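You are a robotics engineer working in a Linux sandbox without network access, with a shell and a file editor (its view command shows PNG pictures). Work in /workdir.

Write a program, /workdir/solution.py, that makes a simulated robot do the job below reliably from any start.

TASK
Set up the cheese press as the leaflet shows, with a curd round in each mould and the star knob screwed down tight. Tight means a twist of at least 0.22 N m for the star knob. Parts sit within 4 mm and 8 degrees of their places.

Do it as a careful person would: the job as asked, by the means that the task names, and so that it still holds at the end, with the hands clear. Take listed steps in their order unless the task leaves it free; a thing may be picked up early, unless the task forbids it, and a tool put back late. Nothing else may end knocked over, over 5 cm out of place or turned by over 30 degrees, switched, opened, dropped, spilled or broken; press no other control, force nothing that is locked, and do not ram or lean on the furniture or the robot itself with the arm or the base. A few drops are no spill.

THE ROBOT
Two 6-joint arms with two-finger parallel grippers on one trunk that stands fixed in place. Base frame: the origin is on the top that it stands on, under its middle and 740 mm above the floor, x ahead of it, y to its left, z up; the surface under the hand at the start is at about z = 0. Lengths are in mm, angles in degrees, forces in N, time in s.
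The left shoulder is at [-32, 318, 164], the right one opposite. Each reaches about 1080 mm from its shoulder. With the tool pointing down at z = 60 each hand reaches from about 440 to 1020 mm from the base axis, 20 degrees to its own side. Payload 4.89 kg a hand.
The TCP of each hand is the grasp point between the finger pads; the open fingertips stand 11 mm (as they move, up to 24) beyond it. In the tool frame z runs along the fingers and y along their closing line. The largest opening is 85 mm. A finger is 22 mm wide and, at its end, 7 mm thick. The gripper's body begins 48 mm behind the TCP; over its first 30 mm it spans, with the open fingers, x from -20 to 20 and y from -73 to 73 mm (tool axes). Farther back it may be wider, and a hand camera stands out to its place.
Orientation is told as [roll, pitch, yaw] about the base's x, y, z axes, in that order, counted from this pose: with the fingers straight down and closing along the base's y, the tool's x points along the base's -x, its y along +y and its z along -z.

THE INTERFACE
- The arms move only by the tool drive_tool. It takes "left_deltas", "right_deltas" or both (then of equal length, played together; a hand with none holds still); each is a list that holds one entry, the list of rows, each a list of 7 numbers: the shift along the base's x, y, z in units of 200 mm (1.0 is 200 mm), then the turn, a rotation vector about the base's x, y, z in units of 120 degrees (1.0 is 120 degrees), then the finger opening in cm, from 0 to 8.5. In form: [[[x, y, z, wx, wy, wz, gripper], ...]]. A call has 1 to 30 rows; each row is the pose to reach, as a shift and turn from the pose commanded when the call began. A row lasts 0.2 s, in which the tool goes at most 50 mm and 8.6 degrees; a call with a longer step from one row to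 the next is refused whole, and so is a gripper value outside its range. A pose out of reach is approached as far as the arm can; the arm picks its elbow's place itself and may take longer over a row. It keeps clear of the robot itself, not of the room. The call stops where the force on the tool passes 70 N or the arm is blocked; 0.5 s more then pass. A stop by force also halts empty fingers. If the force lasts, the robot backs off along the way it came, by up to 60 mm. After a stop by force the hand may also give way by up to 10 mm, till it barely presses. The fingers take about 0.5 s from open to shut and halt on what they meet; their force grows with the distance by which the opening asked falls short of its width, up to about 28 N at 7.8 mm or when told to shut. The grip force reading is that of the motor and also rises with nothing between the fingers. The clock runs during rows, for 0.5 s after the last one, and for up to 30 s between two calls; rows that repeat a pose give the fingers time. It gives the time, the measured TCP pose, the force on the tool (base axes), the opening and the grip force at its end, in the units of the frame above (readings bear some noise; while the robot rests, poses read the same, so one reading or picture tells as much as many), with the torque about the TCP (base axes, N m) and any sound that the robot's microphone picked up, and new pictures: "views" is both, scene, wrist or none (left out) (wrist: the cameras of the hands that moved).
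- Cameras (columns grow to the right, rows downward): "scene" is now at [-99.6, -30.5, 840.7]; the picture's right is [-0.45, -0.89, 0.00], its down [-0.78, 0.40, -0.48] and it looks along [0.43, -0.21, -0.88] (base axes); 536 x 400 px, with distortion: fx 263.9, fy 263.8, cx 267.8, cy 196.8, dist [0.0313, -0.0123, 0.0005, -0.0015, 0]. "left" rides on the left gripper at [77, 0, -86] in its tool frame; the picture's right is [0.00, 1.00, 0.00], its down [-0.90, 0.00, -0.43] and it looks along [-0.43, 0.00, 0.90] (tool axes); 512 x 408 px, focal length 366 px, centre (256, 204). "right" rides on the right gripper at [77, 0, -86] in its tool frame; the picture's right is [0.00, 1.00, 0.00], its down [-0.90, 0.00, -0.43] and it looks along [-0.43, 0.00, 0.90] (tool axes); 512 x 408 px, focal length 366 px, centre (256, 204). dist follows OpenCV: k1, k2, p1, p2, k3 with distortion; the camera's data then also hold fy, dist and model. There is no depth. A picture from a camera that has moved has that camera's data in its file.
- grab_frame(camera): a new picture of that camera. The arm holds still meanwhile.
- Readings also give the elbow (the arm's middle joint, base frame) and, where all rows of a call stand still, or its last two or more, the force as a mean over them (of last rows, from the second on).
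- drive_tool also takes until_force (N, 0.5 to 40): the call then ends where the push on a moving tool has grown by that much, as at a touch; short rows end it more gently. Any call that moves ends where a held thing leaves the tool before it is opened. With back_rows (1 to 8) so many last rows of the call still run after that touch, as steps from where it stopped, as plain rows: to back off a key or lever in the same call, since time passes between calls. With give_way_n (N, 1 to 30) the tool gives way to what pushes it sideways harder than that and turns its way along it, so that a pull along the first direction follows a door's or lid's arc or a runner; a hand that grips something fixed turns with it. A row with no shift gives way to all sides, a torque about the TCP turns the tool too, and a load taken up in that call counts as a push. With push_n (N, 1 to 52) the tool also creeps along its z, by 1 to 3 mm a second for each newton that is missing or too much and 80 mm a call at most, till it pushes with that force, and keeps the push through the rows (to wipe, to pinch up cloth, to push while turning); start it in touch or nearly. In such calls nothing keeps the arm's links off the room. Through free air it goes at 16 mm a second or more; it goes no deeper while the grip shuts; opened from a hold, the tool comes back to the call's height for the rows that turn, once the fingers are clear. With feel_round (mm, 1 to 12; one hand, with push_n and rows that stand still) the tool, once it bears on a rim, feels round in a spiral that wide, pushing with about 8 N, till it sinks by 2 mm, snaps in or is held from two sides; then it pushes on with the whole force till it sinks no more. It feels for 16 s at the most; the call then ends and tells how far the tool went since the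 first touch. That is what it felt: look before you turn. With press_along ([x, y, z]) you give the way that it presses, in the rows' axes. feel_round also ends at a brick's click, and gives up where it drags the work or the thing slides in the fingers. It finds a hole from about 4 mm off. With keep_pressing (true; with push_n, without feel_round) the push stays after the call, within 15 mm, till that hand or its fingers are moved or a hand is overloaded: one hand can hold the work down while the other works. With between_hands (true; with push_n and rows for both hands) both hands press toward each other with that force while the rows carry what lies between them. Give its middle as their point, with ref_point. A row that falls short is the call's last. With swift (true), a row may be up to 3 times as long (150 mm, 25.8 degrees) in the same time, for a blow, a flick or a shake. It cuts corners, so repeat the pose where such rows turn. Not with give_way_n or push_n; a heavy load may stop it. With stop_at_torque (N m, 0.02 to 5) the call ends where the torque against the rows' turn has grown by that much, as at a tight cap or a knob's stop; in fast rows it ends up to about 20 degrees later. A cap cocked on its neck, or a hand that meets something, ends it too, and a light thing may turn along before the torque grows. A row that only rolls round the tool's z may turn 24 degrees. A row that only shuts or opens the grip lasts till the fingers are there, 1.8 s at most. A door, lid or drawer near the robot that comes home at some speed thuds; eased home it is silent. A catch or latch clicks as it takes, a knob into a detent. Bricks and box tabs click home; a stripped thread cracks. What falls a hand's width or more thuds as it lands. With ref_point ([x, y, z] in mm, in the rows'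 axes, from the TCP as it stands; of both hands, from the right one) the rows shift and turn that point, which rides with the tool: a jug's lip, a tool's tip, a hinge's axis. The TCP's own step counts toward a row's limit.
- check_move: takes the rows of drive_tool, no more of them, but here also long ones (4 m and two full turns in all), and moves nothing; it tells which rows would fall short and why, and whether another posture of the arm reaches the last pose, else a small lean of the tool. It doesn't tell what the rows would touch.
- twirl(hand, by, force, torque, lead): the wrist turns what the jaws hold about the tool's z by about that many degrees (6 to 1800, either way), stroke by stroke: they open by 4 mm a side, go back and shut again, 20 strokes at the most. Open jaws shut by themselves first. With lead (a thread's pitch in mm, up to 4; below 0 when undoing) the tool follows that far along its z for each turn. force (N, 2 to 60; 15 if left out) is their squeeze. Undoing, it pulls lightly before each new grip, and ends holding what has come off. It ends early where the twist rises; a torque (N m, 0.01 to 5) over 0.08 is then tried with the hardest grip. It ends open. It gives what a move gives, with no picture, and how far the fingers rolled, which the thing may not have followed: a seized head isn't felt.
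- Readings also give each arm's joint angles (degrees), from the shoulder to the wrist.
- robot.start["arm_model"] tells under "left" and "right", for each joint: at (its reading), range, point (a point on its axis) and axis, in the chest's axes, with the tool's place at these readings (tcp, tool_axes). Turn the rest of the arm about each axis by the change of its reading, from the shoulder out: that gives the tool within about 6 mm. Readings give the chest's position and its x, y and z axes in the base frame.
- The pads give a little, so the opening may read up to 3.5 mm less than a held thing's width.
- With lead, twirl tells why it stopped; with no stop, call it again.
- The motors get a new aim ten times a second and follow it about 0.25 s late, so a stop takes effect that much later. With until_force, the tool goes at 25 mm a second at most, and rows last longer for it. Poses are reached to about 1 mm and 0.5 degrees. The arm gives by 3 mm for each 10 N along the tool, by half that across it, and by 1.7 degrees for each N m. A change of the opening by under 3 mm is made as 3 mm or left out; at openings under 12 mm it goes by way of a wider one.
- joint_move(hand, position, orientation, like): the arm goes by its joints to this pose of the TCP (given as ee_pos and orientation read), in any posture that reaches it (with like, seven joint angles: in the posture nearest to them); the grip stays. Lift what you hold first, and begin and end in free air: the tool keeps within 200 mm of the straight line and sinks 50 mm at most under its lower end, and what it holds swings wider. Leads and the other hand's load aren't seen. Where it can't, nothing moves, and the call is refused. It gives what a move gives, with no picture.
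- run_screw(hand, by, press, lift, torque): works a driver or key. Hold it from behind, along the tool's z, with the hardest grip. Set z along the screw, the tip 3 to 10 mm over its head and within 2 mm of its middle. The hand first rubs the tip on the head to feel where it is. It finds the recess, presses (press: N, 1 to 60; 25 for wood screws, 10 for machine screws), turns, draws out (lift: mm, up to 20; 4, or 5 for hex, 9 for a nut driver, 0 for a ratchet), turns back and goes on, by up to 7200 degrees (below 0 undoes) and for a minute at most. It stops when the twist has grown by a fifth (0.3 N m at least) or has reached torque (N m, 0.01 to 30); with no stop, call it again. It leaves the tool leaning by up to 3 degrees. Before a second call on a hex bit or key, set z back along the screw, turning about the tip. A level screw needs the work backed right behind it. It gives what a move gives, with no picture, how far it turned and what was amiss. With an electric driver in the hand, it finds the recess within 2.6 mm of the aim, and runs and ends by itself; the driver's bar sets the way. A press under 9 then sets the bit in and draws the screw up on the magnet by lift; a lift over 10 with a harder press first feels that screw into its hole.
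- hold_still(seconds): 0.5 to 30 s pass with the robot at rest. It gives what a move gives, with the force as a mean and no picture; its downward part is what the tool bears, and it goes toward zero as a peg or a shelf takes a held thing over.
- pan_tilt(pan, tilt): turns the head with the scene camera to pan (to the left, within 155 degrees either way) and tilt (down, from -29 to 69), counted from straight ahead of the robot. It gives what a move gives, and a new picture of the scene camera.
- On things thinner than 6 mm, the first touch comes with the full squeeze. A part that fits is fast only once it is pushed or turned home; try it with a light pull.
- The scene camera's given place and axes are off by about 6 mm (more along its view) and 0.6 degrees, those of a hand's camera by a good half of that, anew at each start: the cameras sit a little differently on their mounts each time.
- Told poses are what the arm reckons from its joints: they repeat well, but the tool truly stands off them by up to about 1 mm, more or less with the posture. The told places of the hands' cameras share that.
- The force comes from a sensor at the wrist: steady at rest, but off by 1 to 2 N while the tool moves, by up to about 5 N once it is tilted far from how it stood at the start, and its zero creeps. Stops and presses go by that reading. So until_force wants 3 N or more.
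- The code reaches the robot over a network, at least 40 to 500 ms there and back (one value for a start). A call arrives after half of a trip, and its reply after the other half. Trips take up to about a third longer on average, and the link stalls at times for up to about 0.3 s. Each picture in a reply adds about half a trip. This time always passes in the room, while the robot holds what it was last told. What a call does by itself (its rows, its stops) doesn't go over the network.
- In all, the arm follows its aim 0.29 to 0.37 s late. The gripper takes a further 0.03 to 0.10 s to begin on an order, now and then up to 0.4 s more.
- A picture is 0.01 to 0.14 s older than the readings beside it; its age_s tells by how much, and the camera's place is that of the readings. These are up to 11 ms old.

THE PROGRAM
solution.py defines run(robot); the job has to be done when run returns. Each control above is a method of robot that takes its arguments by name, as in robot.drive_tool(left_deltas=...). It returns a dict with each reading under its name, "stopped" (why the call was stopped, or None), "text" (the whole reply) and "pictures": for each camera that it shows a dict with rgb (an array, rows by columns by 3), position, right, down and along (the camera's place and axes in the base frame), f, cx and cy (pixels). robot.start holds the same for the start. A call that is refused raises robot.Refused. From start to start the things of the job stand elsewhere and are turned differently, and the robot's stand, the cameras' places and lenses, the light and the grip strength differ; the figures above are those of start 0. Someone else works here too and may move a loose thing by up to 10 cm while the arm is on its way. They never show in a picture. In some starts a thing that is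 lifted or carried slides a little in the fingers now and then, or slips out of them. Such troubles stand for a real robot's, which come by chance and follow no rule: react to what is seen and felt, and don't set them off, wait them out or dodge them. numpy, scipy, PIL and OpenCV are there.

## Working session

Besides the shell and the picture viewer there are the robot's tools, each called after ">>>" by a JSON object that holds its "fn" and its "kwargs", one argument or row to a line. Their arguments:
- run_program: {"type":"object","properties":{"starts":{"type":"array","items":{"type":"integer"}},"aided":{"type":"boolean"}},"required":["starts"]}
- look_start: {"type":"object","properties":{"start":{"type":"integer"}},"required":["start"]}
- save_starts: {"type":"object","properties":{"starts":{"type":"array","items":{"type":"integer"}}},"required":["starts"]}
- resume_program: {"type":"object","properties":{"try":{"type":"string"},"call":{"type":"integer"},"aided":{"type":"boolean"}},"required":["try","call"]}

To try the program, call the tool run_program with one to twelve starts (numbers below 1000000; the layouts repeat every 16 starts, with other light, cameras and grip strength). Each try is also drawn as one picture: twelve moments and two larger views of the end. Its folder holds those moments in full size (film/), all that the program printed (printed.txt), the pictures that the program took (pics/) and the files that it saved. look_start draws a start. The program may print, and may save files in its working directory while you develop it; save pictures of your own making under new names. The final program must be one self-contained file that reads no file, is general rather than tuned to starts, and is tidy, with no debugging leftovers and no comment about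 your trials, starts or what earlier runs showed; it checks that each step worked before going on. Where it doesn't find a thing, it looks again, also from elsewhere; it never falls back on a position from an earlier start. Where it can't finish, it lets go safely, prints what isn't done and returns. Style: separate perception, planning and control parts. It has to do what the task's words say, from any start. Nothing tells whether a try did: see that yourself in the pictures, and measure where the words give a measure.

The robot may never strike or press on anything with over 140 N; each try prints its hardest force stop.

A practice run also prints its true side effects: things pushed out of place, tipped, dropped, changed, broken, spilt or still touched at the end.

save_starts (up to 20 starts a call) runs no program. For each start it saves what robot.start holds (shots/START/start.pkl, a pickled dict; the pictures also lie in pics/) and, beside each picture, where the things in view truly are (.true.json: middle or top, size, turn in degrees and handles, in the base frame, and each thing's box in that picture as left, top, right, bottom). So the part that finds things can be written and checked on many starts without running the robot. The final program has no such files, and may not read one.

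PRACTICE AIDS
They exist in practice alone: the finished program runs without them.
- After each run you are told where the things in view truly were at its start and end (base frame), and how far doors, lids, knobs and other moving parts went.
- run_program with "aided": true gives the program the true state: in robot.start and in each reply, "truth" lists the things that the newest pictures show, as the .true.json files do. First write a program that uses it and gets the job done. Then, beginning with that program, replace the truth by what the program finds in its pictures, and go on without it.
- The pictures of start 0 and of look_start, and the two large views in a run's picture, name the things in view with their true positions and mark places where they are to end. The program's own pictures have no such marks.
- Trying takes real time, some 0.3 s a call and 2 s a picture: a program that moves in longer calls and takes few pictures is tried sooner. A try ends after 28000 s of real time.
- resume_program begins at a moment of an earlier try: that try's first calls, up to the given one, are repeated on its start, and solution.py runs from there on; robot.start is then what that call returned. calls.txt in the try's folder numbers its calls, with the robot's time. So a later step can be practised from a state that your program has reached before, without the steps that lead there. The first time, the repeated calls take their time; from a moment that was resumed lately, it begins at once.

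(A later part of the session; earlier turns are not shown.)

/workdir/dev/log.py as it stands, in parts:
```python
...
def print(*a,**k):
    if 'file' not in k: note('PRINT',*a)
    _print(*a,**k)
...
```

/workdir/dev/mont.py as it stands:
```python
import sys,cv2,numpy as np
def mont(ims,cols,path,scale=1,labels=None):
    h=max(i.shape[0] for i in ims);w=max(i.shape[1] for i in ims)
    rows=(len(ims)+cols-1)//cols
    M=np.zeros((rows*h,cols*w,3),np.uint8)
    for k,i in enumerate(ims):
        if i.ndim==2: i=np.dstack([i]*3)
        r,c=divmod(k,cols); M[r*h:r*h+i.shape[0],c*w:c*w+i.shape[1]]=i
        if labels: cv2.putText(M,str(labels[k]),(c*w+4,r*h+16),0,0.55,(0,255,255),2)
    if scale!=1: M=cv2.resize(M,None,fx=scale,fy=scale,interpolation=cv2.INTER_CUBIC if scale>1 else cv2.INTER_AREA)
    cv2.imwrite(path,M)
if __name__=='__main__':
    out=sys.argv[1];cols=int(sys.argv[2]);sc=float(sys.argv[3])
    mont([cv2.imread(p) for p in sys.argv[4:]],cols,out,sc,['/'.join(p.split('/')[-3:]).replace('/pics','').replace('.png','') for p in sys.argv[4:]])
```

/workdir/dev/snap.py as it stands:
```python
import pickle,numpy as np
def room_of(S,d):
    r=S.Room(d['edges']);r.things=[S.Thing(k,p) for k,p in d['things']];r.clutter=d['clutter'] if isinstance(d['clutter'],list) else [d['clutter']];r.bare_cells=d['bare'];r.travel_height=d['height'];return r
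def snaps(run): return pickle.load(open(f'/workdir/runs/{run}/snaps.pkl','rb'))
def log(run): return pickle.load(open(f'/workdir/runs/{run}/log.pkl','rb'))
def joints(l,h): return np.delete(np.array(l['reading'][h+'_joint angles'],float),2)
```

```bash
cd /workdir/dev; cat src/14_search.py src/16_stock.py
```

```text
# =============================================================================
# PERCEPTION: searching pictures for the things
# =============================================================================

WOOD, PALE = ((0.41, -0.2, -0.1), (0.17, 0.2, 0.8)), ((0.2, 0.11, 0.25), (0.11, 0.11, 0.8))
COLOURS = {  # the usual log colour, counted from the table's, and how far it may be off
    "leaflet": PALE, "base": PALE, "board": PALE, "mould": ((0.18, 0.09, 0.1), (0.11, 0.11, 0.9)),
    "pan": ((0.18, 0.14, 0.0), (0.11, 0.12, 1.5)), "spring": ((0.15, 0.12, -0.2), (0.12, 0.12, 1.5)),
    "slate": ((0.16, 0.18, -0.7), (0.11, 0.13, 0.55)), "knob": ((0.18, 0.15, -0.9), (0.11, 0.13, 0.55)),
    "curd": ((0.22, 0.02, 0.45), (0.11, 0.1, 0.55)), "washer": ((0.4, -0.7, 0.0), (0.25, 0.45, 1.5)),
    "bar": WOOD, "follower": WOOD}
SEARCH_STEPS = {"leaflet": (12.0, 3.0), "base": (6.0, 3.0), "pan": (5.0, 4.0), "board": (5.0, 4.0),
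                "slate": (5.0, 4.0), "bar": (4.0, 4.0), "knob": (2.5, 15.0), "spring": (2.5, 15.0),
                "washer": (2.5, 360.0), **dict.fromkeys(("mould", "curd", "follower"), (3.0, 360.0))}
SYMMETRY = {"leaflet": 360.0, "knob": 60.0, **dict.fromkeys(("base", "pan", "board", "slate", "bar"), 180.0)}
SUPPORTS = ("slate", "board")


def spacing_for(kind):
    return SEARCH_STEPS[kind][0]


def colour_likeness(colours, kind):
    off = (colours - np.float32(COLOURS[kind][0])) / np.float32(COLOURS[kind][1])
    return 1 / (1 + dot(off, off) ** 3)


def thinned(points, count):
    return points[np.linspace(0, len(points) - 1, min(count, len(points))).astype(int)]


def sketch(kind, rest):
    """Edge points and tangents that show from most places above a thing at rest, and points within its body."""
    eye, body = 1e4 * rest[2, :3], SKINS[kind] * (0.85, 0.85, 1)
    if kind == "leaflet":
        corners = np.array([LEAFLET_FOOT, LEAFLET_RIDGE, LEAFLET_RIDGE * (-1, 1, 1), LEAFLET_FOOT * (-1, 1, 1)])
        sides = np.roll(corners, -1, axis=0) - corners
        points = np.vstack([corners + share * sides for share in np.linspace(0.04, 0.96, 14)])
        middle = corners.mean(axis=0)
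        body = np.vstack([middle + share * (points[::3] - middle) for share in (0.4, 0.92)])
        return points, np.tile(unit(sides), (14, 1)), body
    if kind == "spring":
        rings = [fixed_edges(np.array([disc(radius, z, 29)]), 6.0) for radius, z in ((9.9, 2), (7.2, 20), (9.9, 11))]
        points, tangents = map(np.vstack, zip(*rings))
        body = SKINS[kind] * (0.7, 0.7, 1)
    else:
        sides = [silhouettes(SHAPES[kind], eye, EDGE_SPACING[kind])] if rest[2, 2] < 0.9 else []
        points, tangents = map(np.vstack, zip(EDGES[kind], *sides))
        shown = (moved(rest, points)[:, 2] > 2) & ~hidden(eye, points + 0.2 * unit(eye), np.eye(4), SHAPES[kind], -0.3)
        points, tangents = thinned(points[shown], 60), thinned(tangents[shown], 60)
    return moved(rest, points), tangents @ rest[:3, :3].T, moved(rest, thinned(body[body[:, 2] < 60], 29))


def attitudes(kind):
    """The ways in which a kind may rest, with their sketches, the turns to try and how readily each is believed."""
    ways = [(np.eye(4), SYMMETRY.get(kind, 1.0), SEARCH_STEPS[kind][1], 1.0)]
    if kind in LYING_TILT:
        ways.append((grounded(kind, turn(y=LYING_TILT[kind])), 180.0 if kind in REVERSIBLE else 360.0, 15.0,
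                     1.0 if kind == "spring" else 0.8))
    front = unit(np.cross((1, 0, 0), LEAFLET_RIDGE - LEAFLET_FOOT)) if kind == "leaflet" else UP
    return [SimpleNamespace(rest=rest, sketch=sketch(kind, rest), front=front, credit=credit,
                            turns=[turn(z=yaw) for yaw in np.arange(0.0, period, step)])
            for rest, period, step, credit in ways]


ATTITUDES = {kind: attitudes(kind) for kind in SHAPES}


def clear_sight(view, known):
    """An image that is one where neither the robot nor a known thing is in the way of the table.

    The leaflet is given a wide berth towards its top, so that nothing printed there is taken for a part.
    """
    (ground, clear), eye = view.ground, view.pose[:3, 3]
    clear = clear.copy()
    for thing in known:
        if thing.kind not in SUPPORTS:
            slabs = SHAPES[thing.kind]
            near = clear & behind_capsules(eye, ground, [np.array([part]) for part in thing.capsule()])
            berth = 3 + 0.1 * slabs[:, 6] * (thing.kind == "leaflet")
            clear[near] = ~hidden(eye, ground[near], thing.pose, slabs, berth)
    return cv2.resize(clear.astype(np.float32), tuple(view.lens.size))


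def evidence(view, kind, spacing, known):
    """An image of the edges' doubled directions, the likeness to a kind's colour, and the clear sight."""
    scale = float(view.lens.focal / view.pose[2, 3])

    def blurred(image, millimetres):
        return cv2.GaussianBlur(image, (0, 0), millimetres * scale)

    rgb = blurred(view.rgb, 0.45 * spacing)
    across, down = (cv2.Sobel(rgb, -1, *order, scale=0.45 * spacing * scale / 8) for order in ((1, 0), (0, 1)))
    wide, high, slant = dot(across, across), dot(down, down), dot(across, down)
    strength = wide + high + (0.04 * (rgb[..., 1] + 25)) ** 2
    likeness, clear = colour_likeness(view.colours, kind), clear_sight(view, known)
    if kind == "spring":  # a small patch where slopes of brightness cancel each other, as they do across wires
        slopes = np.dstack(np.gradient(blurred(view.colours[..., 2], 0.3))) * scale * clear[..., None]
        mean = blurred(slopes, 3.5)
        wiry = blurred(np.sqrt(dot(slopes, slopes)), 3.5) - np.sqrt(dot(mean, mean))
        wiry = cv2.morphologyEx(wiry ** 2 / (wiry ** 2 + 0.04 ** 2), cv2.MORPH_OPEN,
                                cv2.getStructuringElement(cv2.MORPH_ELLIPSE, (2 * round(7 * scale) + 1,) * 2))
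        likeness = (2 * wiry - 3 * blurred(wiry, 25.0)).clip(0) * (0.5 + 0.5 * blurred(likeness, 3.0))
    return cv2.merge([clear * (wide - high) / strength, clear * 2 * slant / strength, clear * likeness, clear])


def edge_support(view, image, spots, turned, points, tangents):
    """Per spot, how well turned edges lie along those in an image of evidence, and how much of them is in sight."""
    pixels, normals = image_normals(view, spots + moved(turned, points)[:, None], moved(turned, tangents)[:, None])
    values, (across, down) = sample(image, pixels), np.moveaxis(normals, -1, 0)
    agreement = values[..., 0] * (across ** 2 - down ** 2) + 2 * values[..., 1] * across * down
    return agreement.mean(axis=0), values[..., 3].mean(axis=0)


def ratings(view, image, spots, attitude):
    """Per spot and turn, how well a thing in some attitude fits an image of evidence, and how much of it shows."""
    points, tangents, body = attitude.sketch
    scores, sights = np.zeros((2, len(spots), len(attitude.turns)), np.float32)

    def averaged(rows, offsets):
        return sample(image, view.pixels(spots[rows] + offsets[:, None])).mean(axis=0).T[2:]

    sizes = np.ptp(body[:, :2], axis=0)
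    colour, sight = averaged(slice(None), thinned(body, 9) * (*np.full(2, 0.8 * sizes.min() / sizes.max()), 1))
    sights[:], hopeful = sight[:, None], np.flatnonzero((sight > 0.4) & (colour > 0.45 * sight))
    for index, turned in enumerate(attitude.turns):
        colour, sight = averaged(hopeful, moved(turned, body))
        rows, colour = hopeful[colour > 0.5 * sight], (colour / (sight + 0.03))[colour > 0.5 * sight]
        agreement, sights[rows, index] = edge_support(view, image, spots[rows], turned, points, tangents)
        scores[rows, index] = attitude.credit * colour * agreement / (sights[rows, index] + 0.1)
        sights[:, index] *= (view.pose[:3, 3] - spots - moved(turned, body[0])) @ moved(turned, attitude.front) > 90
    return scores, sights


def aligned(thing, views):
    """A large upright thing, moved a little to where the views show the most of its outline."""
    points, tangents, _ = ATTITUDES[thing.kind][0].sketch
    spots = at_height(lattice(*[np.arange(-40.0, 41.0, 4.0)] * 2), 0.0) + thing.pose[:3, 3]
    turns = [turn(z=yaw_of(thing.pose) + yaw) for yaw in np.arange(-6.0, 6.1, 1.5)]
    support = np.zeros((len(turns), len(spots)))
    for view in views:
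        image = evidence(view, thing.kind, 10.0, [])
        support += [edge_support(view, image, spots, turned, points, tangents)[0] for turned in turns]
    turned, spot = np.unravel_index(support.argmax(), support.shape)
    return Thing(thing.kind, shift(*spots[spot]) @ turns[turned])


def on_ground(cells, known):
    """Cells as points on the table, or on the slate or the board where they lie over one."""
    spots = at_height(cells, 0.0)
    for thing in known:
        if thing.kind in SUPPORTS:
            slab = SHAPES[thing.kind][0]
            spots[plan_distance(moved(inverse(thing.pose), spots), slab) < 0, 2] = slab[6]
    return spots


def resting_spots(cells, kind, known):
    """The cells, raised onto what they lie over, where the known things leave room for a thing's middle."""
    spots, free = on_ground(cells, known), np.ones(len(cells), bool)
    for thing in known:
        local = moved(inverse(thing.pose), spots)[:, :2]
        slabs = SHAPES[thing.kind][int(thing.kind in SUPPORTS and kind not in SUPPORTS):]
        if len(slabs):
            free &= slab_distance(at_height(local, slabs[0, 5] + 1), slabs) > 0.6 * SKINS[kind][:, 1].max()
    return spots[free]


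def peaks(scores, sights, spots, spacing, apart, count):
    """The most promising spots and turns, some way apart, each with the score on which the views agree."""
    best, total, weight = np.zeros((3, *scores.shape[1:]), np.float32)
    for score, sight in zip(scores, sights):
        best, total, weight = np.maximum(best, score * np.sqrt(sight)), total + score * sight ** 2, weight + sight ** 2
    promise, found = best + 2 * total / (weight + 0.1), []
    while promise.size and promise.max() > 0.05 and len(found) < count:
        spot, turned = np.unravel_index(promise.argmax(), promise.shape)
        distances, weights = np.linalg.norm(spots - spots[spot], axis=1), sights[:, spot, turned].astype(float) ** 2
        near = scores[:, distances < 8 + spacing].take(turned + np.arange(-1, 2), axis=2, mode="wrap")
        found.append((weights @ near.max(axis=(1, 2)) / (weights.sum() + 0.1), spot, turned))
        promise[distances < apart] = 0
    return found


def search(kind, views, cells, known, count=1):
    """The likeliest places of a kind of thing among some cells, best first, as pairs of a score and a thing."""
    spacing, spots, found = spacing_for(kind), resting_spots(cells, kind, known), []
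    tables = [np.zeros((2, len(views), len(spots), len(attitude.turns)), np.float16) for attitude in ATTITUDES[kind]]
    for index, view in enumerate(views):
        framed = np.flatnonzero((np.abs(view.pixels(spots) - view.lens.centre) < view.lens.centre + 20).all(axis=1))
        if len(framed):
            image = evidence(view, kind, spacing, known)
            for table, attitude in zip(tables, ATTITUDES[kind]):
                table[:, index, framed] = ratings(view, image, spots[framed], attitude)
    for table, attitude in zip(tables, ATTITUDES[kind]):
        for score, spot, turned in peaks(*table, spots, spacing, elbow_room(kind), count + 6):
            found.append((score, Thing(kind, shift(*spots[spot]) @ attitude.turns[turned] @ attitude.rest)))
    return sorted(found, key=lambda pair: -pair[0])


def elbow_room(kind):
    """The least distance between the middles of two things of a kind."""
    return min(40.0, 1.5 * SKINS[kind][:, 1].max())
# =============================================================================
# PERCEPTION: taking stock of the table and keeping track of things
# =============================================================================

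INVENTORY = {  # how many there are and the least score to believe in one; large things come first
    "leaflet": (1, 0.3), "base": (1, 0.35), "pan": (1, 0.3), "board": (1, 0.3), "slate": (1, 0.28), "bar": (1, 0.35),
    "mould": (2, 0.35), "follower": (2, 0.25), "curd": (2, 0.25), "knob": (1, 0.19), "washer": (1, 0.25),
    "spring": (1, 0.12)}
MOUNT_SPREAD = np.array([4.0, 4.0, 4.0, 0.5, 0.5, 0.5])
COARSE_TO_FINE = (12, 9, 7, 5, 4, 3, 2, 2, 2)
GOOD_SPRING_SHARE, GOOD_SHARE, SURE_SHARE = 0.38, 0.45, 0.7
CLUTTER_HEIGHT = 120.0
# Where edges lie side by side, as on a rim, a fit may hold on to the wrong one. So it is also begun with these shifts.
ALL_ROUND = [shift(*2.8 * turn(z=bearing)[:3, 0]) for bearing in range(0, 360, 60)]


class TableMap:
    """A grid over the table that tells where the views show it bare and where they show something on it."""
    PITCH = 10.0

    def __init__(self, room, views):
        steps = np.arange(-1300.0, 1301.0, self.PITCH)
        self.cells = at_height(np.dstack(np.meshgrid(steps, steps)), 0.0)
        self.on_table = room.within_edges(self.cells).min(axis=-1) > 10
        self.views, self.shown = views, [self.where(view.shows) for view in views]
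        self.bare = np.any([ndimage.binary_erosion(shown & self.where(view.bare), np.ones((3, 3)))
                            for view, shown in zip(views, self.shown)], axis=0)
        self.busy = np.any(self.shown, axis=0) & ~self.bare

    def where(self, test, among=None):
        result = (self.on_table if among is None else among).copy()
        result[result] = test(self.cells[result])
        return result

    def busy_region(self, spacing):
        busy = self.cells[self.busy][:, :2]
        if not len(busy):
            return busy
        cells = lattice(*(np.arange(low, high, spacing) for low, high in zip(busy.min(axis=0), busy.max(axis=0))))
        return cells[np.isfinite(cKDTree(busy).query(cells, distance_upper_bound=0.8 * self.PITCH)[0])]

    def open_cells(self):
        """A coarse choice of the cells that lie well within bare stretches."""
        return self.cells[::3, ::3][ndimage.binary_erosion(self.bare, iterations=4)[::3, ::3]][:, :2]

    def clutter(self, things):
        """Heaps of points round whatever stands there that is none of the things. Wide ones are taken to be tall."""
        strange = np.zeros_like(self.busy)
        for view, shown in zip(self.views, self.shown):
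            left, eye = shown & self.busy, view.pose[:3, 3]
            for thing in things:
                left &= ~self.where(lambda cells: hidden(eye, cells, thing.pose, SHAPES[thing.kind], 12.0), left)
            strange |= left
        labels, count = ndimage.label(ndimage.binary_opening(strange, np.ones((4, 4))))
        heaps = []
        for label in range(1, count + 1):
            patch = self.cells[labels == label][:, :2]
            height = np.clip(1.3 * np.ptp(patch, axis=0).max(), CLUTTER_HEIGHT, LEAFLET_RIDGE[2])
            heaps.append(np.vstack([at_height(patch, z) for z in np.linspace(15, height, 7)]))
        return heaps


def resting_spread(thing, others):
    """How far a thing at rest may be from its pose. Across the edge of another thing it may lean."""
    tilt = tilt_of(thing.pose)
    step = min(15.0, tilt / 2, abs(tilt - LYING_TILT.get(thing.kind, 0.0)) / 2)
    for other in others if thing.kind in STEPS else ():
        if other is not thing and other.kind != "leaflet":
            foot = SHAPES[other.kind][0]
            gaps = plan_distance(moved(inverse(other.pose), thing.points()), foot)
            if gaps.min() < (1 if other.kind in SUPPORTS else -1) and gaps.max() > 0:
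                step = max(step, 6.0, min(other.pose[2, 3] + foot[6], 24.0))
    rise, lean = max(0.4, step / 3), max(0.05, step)
    if is_lying(thing):
        return np.array([rise, 4.0, 4.0, max(6.0, lean), lean, 0.01])
    return np.array([4.0, 4.0, rise, lean, lean, 4.0 * (thing.kind in SYMMETRY) + 0.01])


def in_line_with(thing, pose, eye):
    """A thing with the axes and height of another pose, where it seems to be at the same place from an eye."""
    middle, sight = Thing(thing.kind, pose).middle, eye - thing.middle
    return Thing(thing.kind, shift(*(thing.middle - middle + sight / sight[2] * (middle - thing.middle)[2])) @ pose)


def tumbled(thing, eye):
    """A round thing with its axis in all directions."""
    return [in_line_with(thing, grounded(thing.kind, turn(z=yaw) @ turn(y=tilt)), eye)
            for tilt in range(30, 91 if thing.kind in REVERSIBLE else 181, 30)
            for yaw in np.linspace(0, 360, max(1, round(12 * np.sin(np.radians(tilt)))), endpoint=False)]


def propped_up(thing, others, eye):
    """A thing as it would lie on the low things under it or near by."""
    pose, points = standing(*thing.pose[:2, 3], 0.0, yaw_of(thing.pose)), SKINS[thing.kind]
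    sole = points[points[:, 2] < 1.5] * (1, 1, 0)
    heights = np.zeros(len(sole))
    for other in others:
        for slab in SHAPES[other.kind] if other.kind != "leaflet" else ():
            top = other.pose[2, 3] + slab[6]
            if top < 60:
                under = plan_distance(moved(inverse(other.pose) @ pose, sole), slab) < 3
                heights[under] = np.maximum(heights[under], top)
    slope_x, slope_y, z = linprog(UP, -(sole + UP), -heights, bounds=(None, None)).x
    return in_line_with(thing, pose @ shift(z=z) @ turn(*np.degrees(np.arctan([slope_y, -slope_x]))), eye)


def wire_image(view, place):
    """An image that is near one where thin bright lines lie side by side, as a spring's wires do at a place."""
    size = 2 * round(3 * view.lens.focal / np.linalg.norm(view.pose[:3, 3] - place)) + 1
    kernel = cv2.getStructuringElement(cv2.MORPH_ELLIPSE, (size, size))
    lines = cv2.morphologyEx(view.colours[..., 0] + view.colours[..., 2], cv2.MORPH_TOPHAT, kernel) ** 2
    return cv2.morphologyEx(lines / (lines + 0.25 ** 2), cv2.MORPH_CLOSE, kernel)


def wire_patch(spring, views, others, height):
    """Points round a spring at a height above the ground that the views show, and which of them show wires."""
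    points = top_face(np.array(disc(45, 0, height)), 1.0) + on_ground(spring.middle[None, :2], others)
    seen = np.array([view.shows(points) for view in views])
    wires = [sample(wire_image(view, spring.middle), view.pixels(points)) for view in views]
    return points[seen.any(axis=0)], ((wires * seen).sum(axis=0) > 0.65 * seen.sum(axis=0))[seen.any(axis=0)]


def centre_on_wires(spring, views, others):
    """Moves a lying spring onto the patch of wires near it, as its many edges are no safe guide."""
    rest = ATTITUDES["spring"][1].rest
    views = [view for view in views if unit(view.pose[:3, 3] - spring.middle)[2] > 0.55]
    if not views:
        return
    points, wires = wire_patch(spring, views, others, rest[2, 3])
    for _ in range(4):
        patch = points[wires & (np.linalg.norm(points - spring.middle, axis=1) < 20), :2]
        if len(patch) > 180:
            x, y = np.linalg.eigh(np.cov(patch.T))[1][:, 1]
            spring.pose = standing(*on_ground(patch.mean(axis=0)[None], others)[0], np.degrees(np.arctan2(y, x))) @ rest


def wire_share(spring, view, others):
    """How well a spring's outline and the patch of wires in a view cover each other."""
    points, wires = wire_patch(spring, [view], others, 0.0)
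    covered = hidden(view.pose[:3, 3], points, spring.pose, SHAPES["spring"], -0.7)
    return (covered & wires).sum() / ((covered | wires).sum() + 1)


def settle(thing, views, others):
    """Fits a thing at rest to views, without letting it sink into the table. Gives the share of its edges found."""
    spread = resting_spread(thing, others)
    share = fit([thing], [spread], views, others, COARSE_TO_FINE)[0]
    if spread[2] > 1:
        thing.pose = shift(z=max(0.0, -thing.points()[:, 2].min())) @ thing.pose
        share = fit([thing], [np.minimum(spread, (4, 4, 0.6, 2, 2, 4))], views, others, COARSE_TO_FINE[3:])[0]
    if thing.kind == "spring":
        if is_lying(thing):
            centre_on_wires(thing, views, others)
        share = (share + max(wire_share(thing, view, others) for view in views)) / 2
    return share


def calibrate(views, things):
    """Fits the things and one camera's place on its hand together. Gives that place."""
    sharp = [thing for thing in things if thing.kind not in ("leaflet", "spring") and not is_lying(thing)]
    if sharp:
        fit(sharp, [resting_spread(thing, things) for thing in sharp], views, things, COARSE_TO_FINE, MOUNT_SPREAD)
    return views[0].mount


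def take_stock(room, views, overviews=()):
    """Adds to the room the things that it lacks and that the views show."""
    table = TableMap(room, views)
    for kind, (count, least) in INVENTORY.items():
        if len(room.all(kind)) < count:
            chosen = [*views, *(overviews if kind == "leaflet" else ())]
            found = search(kind, chosen, table.busy_region(spacing_for(kind)), room.things, count)
            found = [(score * room.trust(thing), thing) for score, thing in found]
            for score, thing in sorted(found, key=lambda pair: -pair[0]):
                gaps = [np.linalg.norm(thing.middle - other.middle) for other in room.all(kind)]
                if score > least and len(gaps) < count and min(gaps, default=np.inf) > elbow_room(kind):
                    room.add(aligned(thing, chosen) if kind == "leaflet" else thing)
    return table


def square_round(thing, half):
    return lattice(*[np.arange(-half, half + 0.1, spacing_for(thing.kind))] * 2) + thing.middle[:2]


def locate(thing, views, things, reach=130.0):
    """Fits a thing to the views, at its last place or else at likely ones near it. Tells whether it was found."""
    others = [other for other in things if other is not thing]

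    def fitted(guess, bonus=0.0):
        share = settle(guess, views, others)
        return share + bonus, share, guess

    def best():
        return max(results, key=lambda result: result[0])

    results, eye = [fitted(Thing(thing.kind, thing.pose))], np.mean([view.pose[:3, 3] for view in views], axis=0)
    if best()[1] < SURE_SHARE or is_lying(thing):
        found = search(thing.kind, views, square_round(thing, reach), others)[:4]
        results += [fitted(guess, score / 2) for score, guess in found if score > 0.8 * INVENTORY[thing.kind][1]]
    merit, share, guess = best()
    if share < SURE_SHARE and thing.kind in LYING_TILT and thing.kind != "spring":
        tries = sorted(map(fitted, tumbled(guess, eye)), key=lambda result: -result[0])
        tries = [fitted(tried, merit - share - 0.08) for _, _, tried in tries[:4]]
        results += [result for result in tries if result[1] > SURE_SHARE - 0.1]
    for _ in range(2):
        merit, share, guess = best()
        if share < SURE_SHARE + 0.08 and thing.kind in STEPS and not is_lying(guess):
            propped = propped_up(guess, others, eye)
            if np.abs(propped.points() - guess.points()).max() > 2:
                results.append(fitted(propped, merit - share - 0.03))
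    merit, share, guess = best()
    if share < SURE_SHARE + 0.12 and thing.kind != "spring":
        results += [fitted(Thing(thing.kind, start @ guess.pose), merit - share - 0.04) for start in ALL_ROUND]
    _, share, guess = best()
    note("locate", thing.kind, [np.round(result[:2], 2).tolist() for result in results])
    if share < (GOOD_SPRING_SHARE if thing.kind == "spring" else GOOD_SHARE):
        return False
    thing.pose = nearest_twin(guess, thing.pose)
    return True


def is_still_there(thing, view, things):
    """Whether a close view shows a thing at its pose."""
    probe, others = Thing(thing.kind, thing.pose), [other for other in things if other is not thing]
    share = fit([probe], [resting_spread(probe, others)], [view], others, (8, 6, 4, 3, 3, 3))[0]
    if thing.kind == "spring" and is_lying(thing):
        centre_on_wires(probe, [view], others)
    note("down", round(share, 2), (probe.middle - thing.middle))
    aside = np.cross(probe.middle - thing.middle, unit(view.pose[:3, 3] - thing.middle))
    return share > 0.35 and np.linalg.norm(aside) < 5


def colour_share(thing, view, others):
    """How much of a thing's top has the right colour in a view."""
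    points = moved(thing.pose, np.vstack([top_face(slab, 2.0, 2.0) for slab in SHAPES[thing.kind]]) + 0.3 * UP)
    seen = view.shows(points)
    for other in [thing, *others]:
        seen &= ~hidden(view.pose[:3, 3], points, other.pose, SHAPES[other.kind])
    return colour_likeness(sample(view.colours, view.pixels(points[seen])), thing.kind).sum() / (seen.sum() + 10)


def fit_upright(kind, poses, spread, views, others, reaches):
    """The best fit of a thing, as a share of edges and the thing, from some poses and from all round them."""
    things = [Thing(kind, start @ pose) for start in [np.eye(4), *ALL_ROUND] for pose in poses]
    shares = np.array([fit([thing], [spread], views, others, reaches)[0] for thing in things])
    best = np.argmax(shares + 0.05 * (np.arange(len(things)) < len(poses)))
    return shares[best], things[best]


def seated_part(kind, seat, views, things):
    """The part that the views show on a seat, or None. Within a mould, edges are unsure and the colour decides."""
    poses = [seat @ turn(z=yaw) for yaw in (range(0, 60, 10) if kind == "knob" else (0,))]
    share, part = fit_upright(kind, poses, upright_spread(kind, 2.0, 0.7, 0.5), views, things, COARSE_TO_FINE[2:])
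    note("placed", len(views), round(share, 2), (part.pose - seat)[:3, 3], turn_between(seat, part.pose), [round(float(colour_share(part, view, things)), 2) for view in views])
    if kind in ("curd", "follower"):
        present = share > 0.35 and max(colour_share(part, view, things) for view in views) > 0.5
    else:
        present = share > 0.6
    if not present or np.linalg.norm((part.pose - seat)[:3, 3]) > 6:
        return None
    return Thing(kind, standing(*part.pose[:2, 3], seat[2, 3], yaw_of(part.pose)))


def nearest_twin(thing, pose):
    """Of the poses in which a thing looks the same, the one nearest to a given pose. If it lies, its y is level."""
    own = thing.pose
    if thing.kind in REVERSIBLE and own[:3, 2] @ (UP + 0.2 * pose[:3, 2]) < 0:
        own = own @ end_for_end(thing.kind)
    if is_lying(Thing(thing.kind, own)):
        return own @ turn(z=np.degrees(np.arctan2(-own[2, 1], -own[2, 0])))
    yaw = yaw_of(inverse(own) @ pose)
    return own @ turn(z=yaw - (wrapped(yaw, SYMMETRY[thing.kind]) if thing.kind in SYMMETRY else 0))


def upright_spread(kind, aside, along, lean):
    """How far a thing may be off: across its axis, along it, and in its lean and its turn."""
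    return np.array([aside, aside, along, lean, lean, 2.0 * (kind in SYMMETRY) + 0.01])


def place_in_hand(load, view):
    """Fits a held thing to its hand's view. Gives the share of its edges found, and its pose in tool axes.

    It is taken to have slid only where that fits clearly better.
    """
    squashed = view.tool @ np.diag([1, (view.opening + 0.5) / 48 if load.kind == "curd" else 1, 1, 1])

    firm, loose = upright_spread(load.kind, 2.0, 0.1, 0.1), upright_spread(load.kind, 2.0, 2.5, 3.0)
    loose[3:5] *= 0.1 + 0.9 * np.abs(load.pose[1, :2])  # it can only swing about the closing line

    def fitted(guess, spread, handicap, reaches=COARSE_TO_FINE):
        thing = Thing(load.kind, squashed @ guess)
        return fit([thing], [spread], [view], (), reaches)[0] - handicap, inverse(squashed) @ thing.pose

    wary = 0.1 * (load.kind == "spring")  # one coil looks like the next
    results = [fitted(load.pose, spread, handicap, reaches) for reaches in (COARSE_TO_FINE[3:], COARSE_TO_FINE)
               for spread, handicap in ((firm, 0.0), (loose, 0.1 + wary))]
    shifts = lattice([0, -3, 3], [0, -2, 2], [0, 3, 6])[1:]
    results += [fitted(shift(x, y) @ load.pose @ shift(z=-sunk), 0.6 * loose, 0.06 + 1.5 * wary, COARSE_TO_FINE[3:])
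                for x, y, sunk in (shifts if max(share for share, _ in results) < 0.65 else shifts[:2])]
    pinch = shift(z=finger_reach(view.opening) - 6)
    for enough, handicap, slides in ((0.55, 0.15, lattice([0, 5, 10], [0, -8, 8, -18, 18])[1:]),
                                     (0.35, 0.25, lattice([0, 4], np.r_[-83:-25:7, 27:85:7]))):
        if max(share for share, _ in results) < enough:
            results += [fitted(pinch @ turn(y=swing) @ inverse(pinch) @ load.pose @ shift(z=-sunk), loose, handicap)
                        for sunk, swing in slides]
    share, pose = max(results, key=lambda result: result[0])
    note("held", [round(float(r[0]), 2) for r in results[:4]], len(results), round(share, 2), (pose - load.pose)[:3, 3], turn_between(load.pose, pose), view.opening)
    return share, pose
```

```bash
cd /workdir/dev; cat v.py; grep -n "STEP curd" -A45 ../runs/048_start83/notes.txt | cut -c1-170 | sed -n 1,75p
```

```text
import sys;sys.path.insert(0,'/workdir/dev')
import snap,cv2,numpy as np
from mont import mont
ims=[]
for a in sys.argv[1:]:
    run,ns=a.split(':');L={l['n']:l for l in snap.log(run)}
    for n in ns.split(','):
        p=list(L[int(n)]['picture'].values())[0];im=cv2.imdecode(p['rgb'],1)[...,::-1].copy()
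        cv2.putText(im,f'{run} {n}',(5,15),0,0.5,(0,0,255),1);ims.append(im)
mont(ims,3,'/workdir/view/a.png',1.0)
67:138@314 STEP curd
68-138@314 plan curd left 0 -1 30 71
69-140@318 locate curd [[0.77, 0.77], [0.24, 0.27], [0.24, 0.27], [0.73, 0.77], [0.73, 0.77], [0.73, 0.77], [0.61, 0.65], [0.61, 0.65], [0.73, 0.77]]
70-140@318 hover curd 2.4 [ 605.1 -239.7   -0.8] 0.4
71-142@324        feel {'until_force': 5.0} z 57.3 F [-0.4, 0.2, -0.1] T [-0.04, -0.05, 0.01] w 67.1 0.0  
72-143@324 down 0.8 [-0.2  0.1  0.6]
73-144@325        grip {} z 57.4 F [-0.3, 0.1, -0.2] T [-0.02, -0.04, 0.0] w 52.4 0.1  
74-145@326        grip {} z 57.4 F [-0.5, 0.4, -0.2] T [-0.07, -0.07, 0.0] w 49.3 0.0  
75-146@327        grip {} z 56.8 F [0.0, 0.4, -0.4] T [-0.1, -0.03, 0.0] w 46.4 0.1 stopped in row 1 (left hand): the held thing left the tool; the commanded pose is now 
76-147@328        grip {} z 56.5 F [-0.5, 0.6, 0.2] T [-0.07, -0.09, -0.01] w 44.9 2.8 stopped in row 1 (left hand): the held thing left the tool; the commanded pose is n
77-148@330        grip {} z 56.9 F [-0.5, 0.8, 1.0] T [-0.11, -0.09, 0.0] w 43.1 2.3  
78-150@331 held [0.78, 0.68, 0.78, 0.7] 6 0.78 [-0.7  0.1 -0.1] [ 0.  0. -0.] 42.9
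79-152@334 held [0.74, 0.66, 0.74, 0.66] 6 0.74 [ 0.8  0.4 -0. ] [ 0.  0. -0.] 42.9
80-152@334 guide mould 0.92 [-0.4  0.  -0. ]
81-154@341        feel {'until_force': 5.0} z 152.3 F [-0.3, 0.1, -0.8] T [-0.03, -0.06, 0.01] w 42.9 1.7  
82-155@341 held [0.77, 0.67, 0.77, 0.68] 6 0.77 [-0.   0.1 -0.1] [ 0.  0. -0.] 42.9
83-157@344        feel {'until_force': 4.5} z 133.4 F [-0.4, 0.5, -0.8] T [-0.08, -0.05, 0.0] w 42.9 2.5  
84-157@344 lowered 43.5 0.1
85-158@346        feel {'until_force': 8.0} z 119.9 F [0.0, 0.2, -1.0] T [-0.04, -0.01, 0.0] w 42.9 2.2  
86-158@346 lowered 30.5 -0.3
87-159@348        feel {'until_force': 4.5} z 109.9 F [-0.5, 0.5, -0.7] T [-0.07, -0.07, 0.0] w 42.9 1.7  
88-159@348 lowered 20.5 -0.3
89-160@349        grip {} z 111.1 F [-0.6, 0.4, 0.1] T [-0.06, -0.08, -0.01] w 56.8 0.0  
90-162@351 placed 1 0.56 [-2.2  0.4 -0.6] [ 0.1  0.3 -0. ] [0.94]
91:162@351 STEP curd
92-162@351 plan curd right 0 1 30 62
93-162@351 rest left [ 0.  -5.  40.  35.  90.  44.6] -66
94-165@361 locate curd [[0.8, 0.8], [0.76, 0.8], [0.75, 0.79], [0.76, 0.8], [0.76, 0.8], [0.76, 0.8], [0.76, 0.8]]
95-165@361 hover curd 2.3 [ 315.6 -572.4   -0.6] 0.0
96-167@367        feel {'until_force': 5.0} z 56.7 F [-0.2, -0.9, -0.1] T [0.12, -0.02, 0.01] w 68.0 0.1  
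97-168@367 down 0.04 [ 0.2 -0.1 -0. ]
98-168@367 PRINT Setback: the curd is not between the fingers.
99-169@369 plan curd right 0 1 30 70
100-171@371 locate curd [[0.04, 0.04], [-0.0, 0.04], [-0.0, 0.04], [0.01, 0.05], [0.01, 0.05], [0.01, 0.05], [-0.0, 0.04]]
101-171@371 PRINT Setback: the curd is not where it was seen.
102-175@381 find 150.0 right 2 ['curd']
103-175@381 rest right [-112.    -5.    40.    35.    90.    31.8] 26
104-190@408 find 400.0 right 9 ['curd']
105-190@408 rest right [  0.   -5.   40.   35.   90.  -37.8] -18
106-241@526 find inf right 32 ['curd']
107-244@540 find inf left 33 ['curd']
108-244@540 PRINT Setback: the curd was not found.
109-244@540 rest right [-112.    -5.    40.    35.    90.  -110.5] -2
110-253@573 locate base [[0.88, 0.88]]
111-253@573 placed 3 0.46 [ 3.6 -0.6  0.1] [-0.1  0.5 -0. ] [0.04, 0.02, 0.07]
112-259@580 find 150.0 left 3 ['curd']
113-259@580 rest left [ 0.  -5.  40.  35.  90.  78.1] -83
114-280@629 find 400.0 left 12 ['curd']
115-280@629 rest left [ 0. -5. 40. 35. 90. 78.] -82
116-283@640 find 400.0 right 13 ['curd']
117-283@640 rest right [-112.    -5.    40.    35.    90.    -7.8] 34
118-338@774 find inf left 37 ['curd']
119-347@798 find inf right 41 ['curd']
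120-347@798 PRINT Setback: the curd was not found.
121-347@798 rest right [-112.   -5.   40.   35.   90. -120.] 15
122-356@826 locate base [[0.86, 0.86]]
123-356@826 placed 3 0.43 [ 4.  -0.9  0.3] [-0.1  0.5 -0. ] [0.04, 0.04, 0.06]
124-362@833 find 150.0 left 3 ['curd']
125-362@833 rest left [ 0.  -5.  40.  35.  90.  78.2] -82
126-383@883 find 400.0 left 12 ['curd']
127-383@883 rest left [  0.   -5.   40.   35.   90.  115.1] -39
128-386@894 find 400.0 right 13 ['curd']
129-386@894 rest right [-112.    -5.    40.    35.    90.   -21.1] 27
130-434@1012 find inf left 34 ['curd']
131-434@1012 rest left [ 0.  -5.  40.  35.  90.  85.7] -79
132-446@1043 find inf right 39 ['curd']
133-446@1043 PRINT Setback: the curd was not found.
134-446@1043 rest right [-112.    -5.    40.    35.    90.   -70.3] 6
135-454@1066 locate base [[0.86, 0.86]]
136-454@1066 placed 3 0.41 [ 2.1 -0.4  0.6] [0.3 0.  0. ] [0.07, 0.02, 0.02]
```

```bash
cd /workdir/dev; export OMP_NUM_THREADS=1 OPENBLAS_NUM_THREADS=1; python3 - <<'E'
import snap
print([(l['n'],l['tag']) for l in snap.log('048_start83') if 160<l['n']<245])
E
python3 v.py 048_start83:165,168,171,173,175,178; cat src/10_view.py | sed -n 1,175p
```

```text
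[(162, 'confirm'), (165, 'reach'), (168, 'take'), (171, 'reach'), (173, 'view_from'), (175, 'view_from'), (178, 'view_from'), (180, 'view_from'), (182, 'view_from'), (184, 'view_from'), (186, 'view_from'), (188, 'view_from'), (190, 'view_from'), (193, 'view_from'), (195, 'view_from'), (197, 'view_from'), (199, 'view_from'), (201, 'view_from'), (203, 'view_from'), (206, 'view_from'), (208, 'view_from'), (210, 'view_from'), (212, 'view_from'), (215, 'view_from'), (217, 'view_from'), (219, 'view_from'), (221, 'view_from'), (223, 'view_from'), (225, 'view_from'), (227, 'view_from'), (229, 'view_from'), (231, 'view_from'), (233, 'view_from'), (235, 'view_from'), (238, 'view_from'), (241, 'view_from'), (244, 'view_from')]
# =============================================================================
# PERCEPTION: pictures
# =============================================================================

def span(origin, ray, low, high):
    """The stretch of a ray, as shares of its length, that lies between two bounds."""
    ray = np.where(np.abs(ray) < 1e-9, 1e-9, ray)
    one, other = (low - origin) / ray, (high - origin) / ray
    return np.minimum(one, other), np.maximum(one, other)


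def round_span(x, y, along_x, along_y, radius):
    """The stretch of a ray that lies within a circle; it is empty where the ray misses it."""
    square = along_x ** 2 + along_y ** 2 + 1e-9
    middle = -(x * along_x + y * along_y) / square
    half = middle ** 2 - (x ** 2 + y ** 2 - radius ** 2) / square
    half = np.sign(half) * np.sqrt(np.abs(half))
    return middle - half, middle + half


def hidden(eye, points, pose, slabs, grown=0.0):
    """Which points the slabs at a pose hide from an eye."""
    eye, points = moved(inverse(pose), eye), moved(inverse(pose), points)
    ray_x, ray_y, ray_z = np.moveaxis(points - eye, -1, 0)[..., None]
    x, y, half_x, half_y, radius, bottom, top, bore = slabs.T
    x, y = eye[0] - x, eye[1] - y
    flat = span(x, ray_x, -half_x - grown, half_x + grown), span(y, ray_y, -half_y - grown, half_y + grown)
    circle, upright = round_span(x, y, ray_x, ray_y, radius + grown), span(eye[2], ray_z, bottom - grown, top + grown)
    enter = np.maximum(np.where(radius > 0, circle[0], np.maximum(flat[0][0], flat[1][0])), upright[0]).clip(0)
    leave = np.minimum(np.where(radius > 0, circle[1], np.minimum(flat[0][1], flat[1][1])), upright[1]).clip(None, 1)
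    hollow = round_span(x, y, ray_x, ray_y, np.maximum(bore - grown, 0))
    return ((enter < leave) & ~((bore > 0) & (hollow[0] < enter) & (leave < hollow[1]))).any(axis=-1)


def behind_capsules(eye, points, capsules):
    ones, others, radii = capsules
    return (segment_gaps(eye, points[..., None, :], ones, others) < radii + 8).any(axis=-1)


def log_colour(rgb):
    """Two hue coordinates and the brightness, all as logarithms, so that light and colour cast only shift them."""
    red, green, blue = np.moveaxis(np.log(rgb + 6.0), -1, 0)
    return np.stack([red - green, blue - green, green], axis=-1).astype(np.float32)


def table_colour(colours):
    """The commonest green among log colours."""
    red, blue, brightness = np.moveaxis(colours, -1, 0)
    colours = colours[(red + blue < -0.22) & (np.abs(red - blue) < 0.45) & (brightness > 3.4)]
    if len(colours) < 500:
        return None
    usual = np.median(colours, axis=0)
    for _ in range(3):
        usual = np.median(colours[np.linalg.norm(colours[:, :2] - usual[:2], axis=1) < 0.1], axis=0)
    return usual


class Camera:
    """A camera at one place, with what of the robot stands in its view."""

    def __init__(self, pose, lens, tool=None, opening=WIDE_OPEN, capsules=()):
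        self.told, self.lens, self.tool, self.opening = pose, lens, tool, opening
        self.capsules = [MAST_CAPSULES[0][:1], MAST_CAPSULES[1][:1], MAST_CAPSULES[2][:1]]
        for more in capsules:
            self.capsules = [np.concatenate(pair) for pair in zip(self.capsules, more)]
        self.mount = np.eye(4)

    @property
    def pose(self):
        return self.told @ self.mount

    def pixels(self, points):
        """Where points fall in the picture, as column and row."""
        to_camera = inverse(self.pose)
        local = to_camera[:3, :3] @ points.reshape(-1, 3).T + to_camera[:3, 3:]
        flat = local[:2] / np.maximum(local[2], 1e-3)
        if self.lens.bulge[0]:
            square = np.minimum(flat[0] ** 2 + flat[1] ** 2, 2.5)
            flat *= 1 + self.lens.bulge[0] * square + self.lens.bulge[1] * square ** 2
        return (self.lens.focal * flat + self.lens.centre[:, None] - 0.5).T.reshape(*points.shape[:-1], 2)

    def shows(self, points, border=6):
        """Which points are within the picture and not behind the robot."""
        pixels = self.pixels(points)
        seen = ((pixels > border) & (pixels < self.lens.size - 1 - border)).all(axis=-1)
        eye, points = self.pose[:3, 3], points[seen]
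        covered = behind_capsules(eye, points, self.capsules) | hidden(eye, points, np.eye(4), MAST_FOOT, 2.0)
        if self.tool is not None:
            covered |= hidden(eye, points, self.tool, hand_slabs(self.opening)[FINGER_SLABS], 1.5)
        seen[seen] = ~covered
        return seen


def camera_of(picture):
    """The told pose and the lens of the camera that took a picture."""
    pose, axes = shift(*picture["position"]), np.transpose([picture["right"], picture["down"], picture["along"]])
    pose[:3, :3] = Rotation.from_matrix(axes).as_matrix()
    lens = SimpleNamespace(focal=picture["f"], centre=np.array([picture["cx"], picture["cy"]]),
                           bulge=picture.get("dist", (0.0, 0.0)), size=np.array(picture["rgb"].shape[1::-1]))
    return pose, lens


def sample(image, pixels):
    """An image's values at pixel places of any shape."""
    count = pixels.size // 2
    rows = np.zeros((count // 1024 + 1, 1024, 2), np.float32)
    rows.reshape(-1, 2)[:count] = pixels.reshape(-1, 2).clip(-2, 4000)
    values = cv2.remap(image, rows, None, cv2.INTER_LINEAR, borderMode=cv2.BORDER_REPLICATE)
    return values.reshape(-1, *image.shape[2:])[:count].reshape(pixels.shape[:-1] + image.shape[2:])


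class View(Camera):
    """A picture, also as log colours counted from the table's, with its camera."""

    def __init__(self, rgb, colours, pose, lens, **surroundings):
        super().__init__(pose, lens, **surroundings)
        self.rgb, self.colours = rgb, colours

    @cached_property
    def ground(self):
        """A coarse grid over the picture, cast onto the table, and where the robot leaves it in sight."""
        columns, rows = (np.arange(2.0, size, 4) for size in self.lens.size)
        flat = (np.dstack(np.meshgrid(columns, rows)) - self.lens.centre) / self.lens.focal
        eye, rays = self.pose[:3, 3], at_height(flat, 1.0) @ self.pose[:3, :3].T
        points = eye - rays * eye[2] / np.minimum(rays[..., 2:], -0.1)
        return points, self.shows(points, 3)

    def bare(self, points):
        """Which points have the table's colour."""
        colours = sample(self.colours, self.pixels(points))
        return (np.linalg.norm(colours[..., :2], axis=-1) < 0.13) & (np.abs(colours[..., 2]) < 0.9)


class Optics:
    """What is known of one camera: its lens, its place on the hand and how the table looks to it."""

    def __init__(self, picture, tool):
        pose, self.lens = camera_of(picture)
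        self.camera_in_tool, self.mount, self.tables = inverse(tool) @ pose, np.eye(4), []

    def view(self, picture, **surroundings):
        rgb = cv2.GaussianBlur(picture["rgb"].astype(np.float32), (0, 0), 0.7)
        colours = log_colour(rgb)
        if (table := table_colour(colours[::3, ::3])) is not None:
            self.tables.append(table)
        if self.tables:
            colours -= np.median(self.tables, axis=0)
        view = View(rgb, colours, *camera_of(picture), **surroundings)
        view.mount = self.mount
        return view


def find_table(views):
    """The table's edges as rows (outward x, outward y, distance from the origin)."""
    steps = np.arange(-1500.0, 1501.0, 10.0)
    cells = lattice(steps, steps)
    shown = [view.shows(at_height(cells, 0.0), 2) for view in views]
    bare = np.any([seen & view.bare(at_height(cells, 0.0)) for view, seen in zip(views, shown)], axis=0)
    foreign = cells[np.any(shown, axis=0) & ~bare]
    bare = ndimage.binary_opening(bare.reshape(len(steps), -1), np.ones((4, 4)))
    labels, _ = ndimage.label(ndimage.binary_dilation(bare, iterations=6))
    sizes = np.bincount(labels[bare], minlength=1)
    table = cells[(bare & (sizes[labels] > 0.15 * sizes.max())).ravel()]
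    if len(table) < 2000:
        raise Trouble("the table was not found")

    def edges_at(degrees):
        angles = np.radians(degrees + 90.0 * np.arange(4))
        outward = np.stack([np.cos(angles), np.sin(angles)], axis=1)
        return np.column_stack([outward, (table @ outward.T).max(axis=0)])

    return min(map(edges_at, range(90)), key=lambda edges: (foreign @ edges[:, :2].T < edges[:, 2]).all(axis=1).sum())
```

View /workdir/view/a.png

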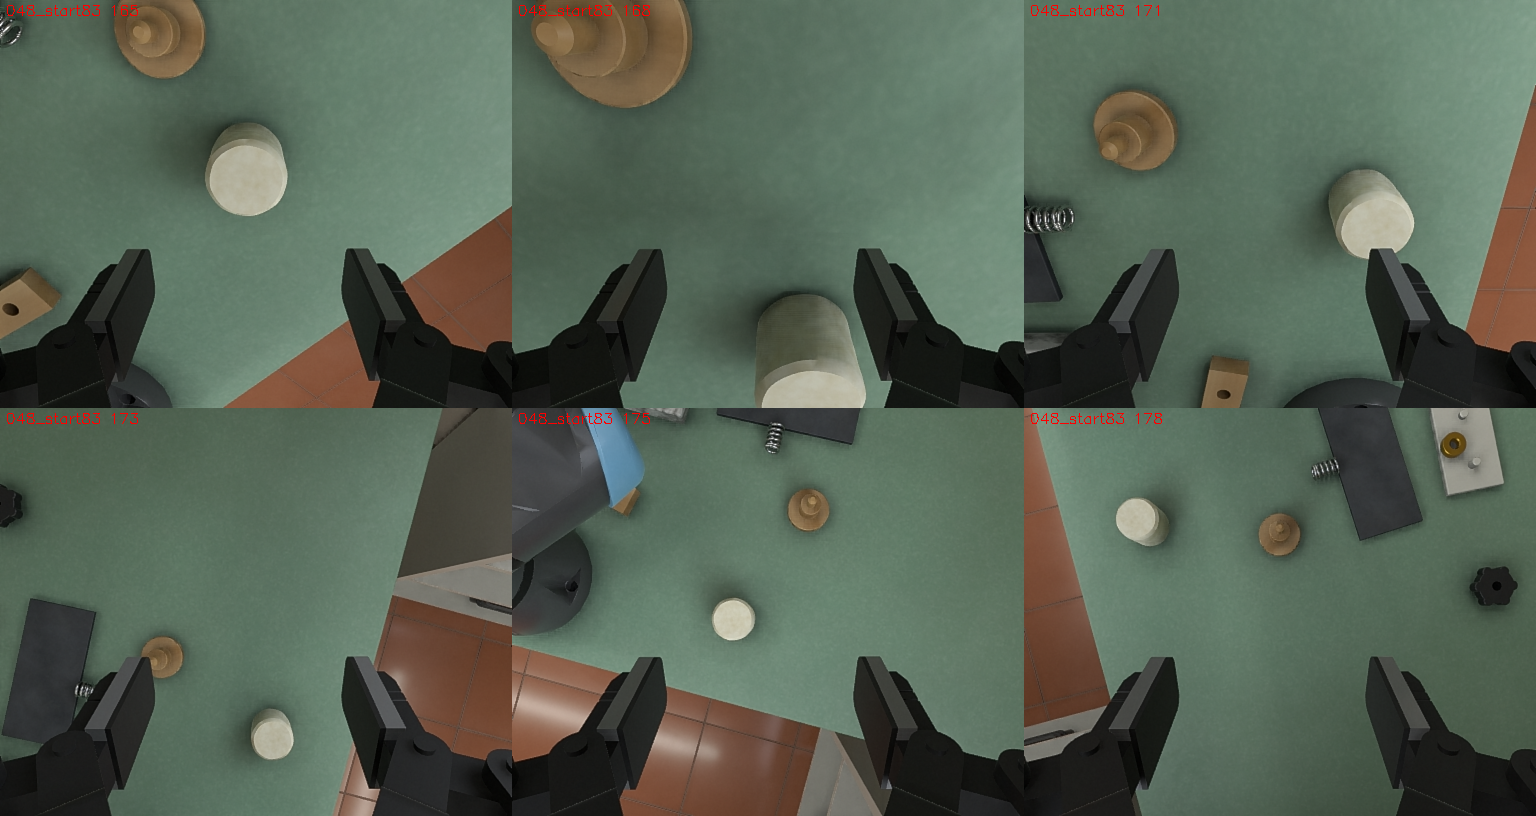

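```bash
cd /workdir/dev; export OMP_NUM_THREADS=1 OPENBLAS_NUM_THREADS=1; cat ov.py | head -40; cat src/40_control.py | sed -n 1,60p
```

```text
"""ov.py run n1 n2 ... : overlays of the held/nearest thing in logged pictures"""
import sol as S,numpy as np,cv2,data,show,sys
from mont import mont
run=sys.argv[1];ns=[int(a) for a in sys.argv[3:]];kind=sys.argv[2]
V=data.load(S,f'/workdir/runs/{run}/log.pkl',lambda l:l['n'] in ns);ims=[]
for v in V:
    T=[S.Thing(k,p) for k,p in v.log['things']]
    L=[S.Thing(k,v.tool@p) for h,(k,p) in v.log['load'].items() if h==v.cam]
    C=[t for t in T+L if t.kind==kind];t=min(C,key=lambda t:np.linalg.norm(t.pose[:3,3]-v.tool[:3,3]))
    ims.append(show.overlay(S,v,[t],T+L,size=480,pad=25))
mont(ims,3,'../view/a.png',1.0)
# =============================================================================
# CONTROL: the arms, the fingers and the cameras
# =============================================================================

class Arms:
    """Moves the two arms and keeps their latest readings."""

    def __init__(self, robot):
        self.robot, self.reading = robot, robot.start
        self.opening, self.shortfalls = dict.fromkeys(HANDS, WIDE_OPEN), 0
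        self.optics = {camera: Optics(picture, self.pose(camera) if camera in HANDS else np.eye(4))
                       for camera, picture in robot.start["pictures"].items()}

    def call(self, control, **arguments):
        try:
            self.reading = {**self.reading, "stopped": None, **getattr(self.robot, control)(**arguments)}
        except self.robot.Refused as refusal:
            raise Trouble(f"{control} was refused: {refusal}") from refusal
        return self.reading

    def pose(self, hand):
        pose = shift(*self.reading[hand + "_ee_pos"])
        pose[:3, :3] = Rotation.from_euler("xyz", self.reading[hand + "_orientation"], degrees=True).as_matrix()
        return pose @ pointing_down()

    def joints(self, hand):
        return np.delete(np.array(self.reading[hand + "_joint angles"], float), 2)

    def width(self, hand):
        return self.reading[hand + "_grip_width"]

    def squeeze(self, hand):
        return self.reading[hand + "_grasp_force"]

    def drive(self, hand, poses, **options):
        """One call that takes the tool through poses. Tells why it was stopped, if it was."""
        start = self.pose(hand)
        rows = np.column_stack([(poses[:, :3, 3] - start[:3, 3]) / 200, turn_between(start, poses) / 120,
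                                np.full(len(poses), self.opening[hand] / 10)])
        return self.call("drive_tool", **{hand + "_deltas": [rows.tolist()]}, **options)["stopped"]

    def play(self, hand, poses):
        """Takes the tool through any number of poses, and checks that it got there."""
        while len(poses):
            swings = np.linalg.norm(turn_between(np.concatenate([[self.pose(hand)], poses[:-1]]), poses), axis=1)
            count = min(30, np.searchsorted(np.cumsum(swings), 165.0))
            stopped = self.drive(hand, poses[:count])
            if stopped:
                raise Trouble(f"the {hand} arm was stopped: {stopped}")
            self.check_arrival(hand, poses[count - 1])
            poses = poses[count:]

    def check_arrival(self, hand, wanted):
        reached = self.pose(hand)
        if np.linalg.norm((reached - wanted)[:3, 3]) > 4 or np.linalg.norm(turn_between(reached, wanted)) > 2.5:
            self.shortfalls += 1
            raise FellShort(f"the {hand} arm fell short")

    def line(self, hand, pose, step=45.0):
        self.play(hand, steps_between(self.pose(hand), pose, step))
```

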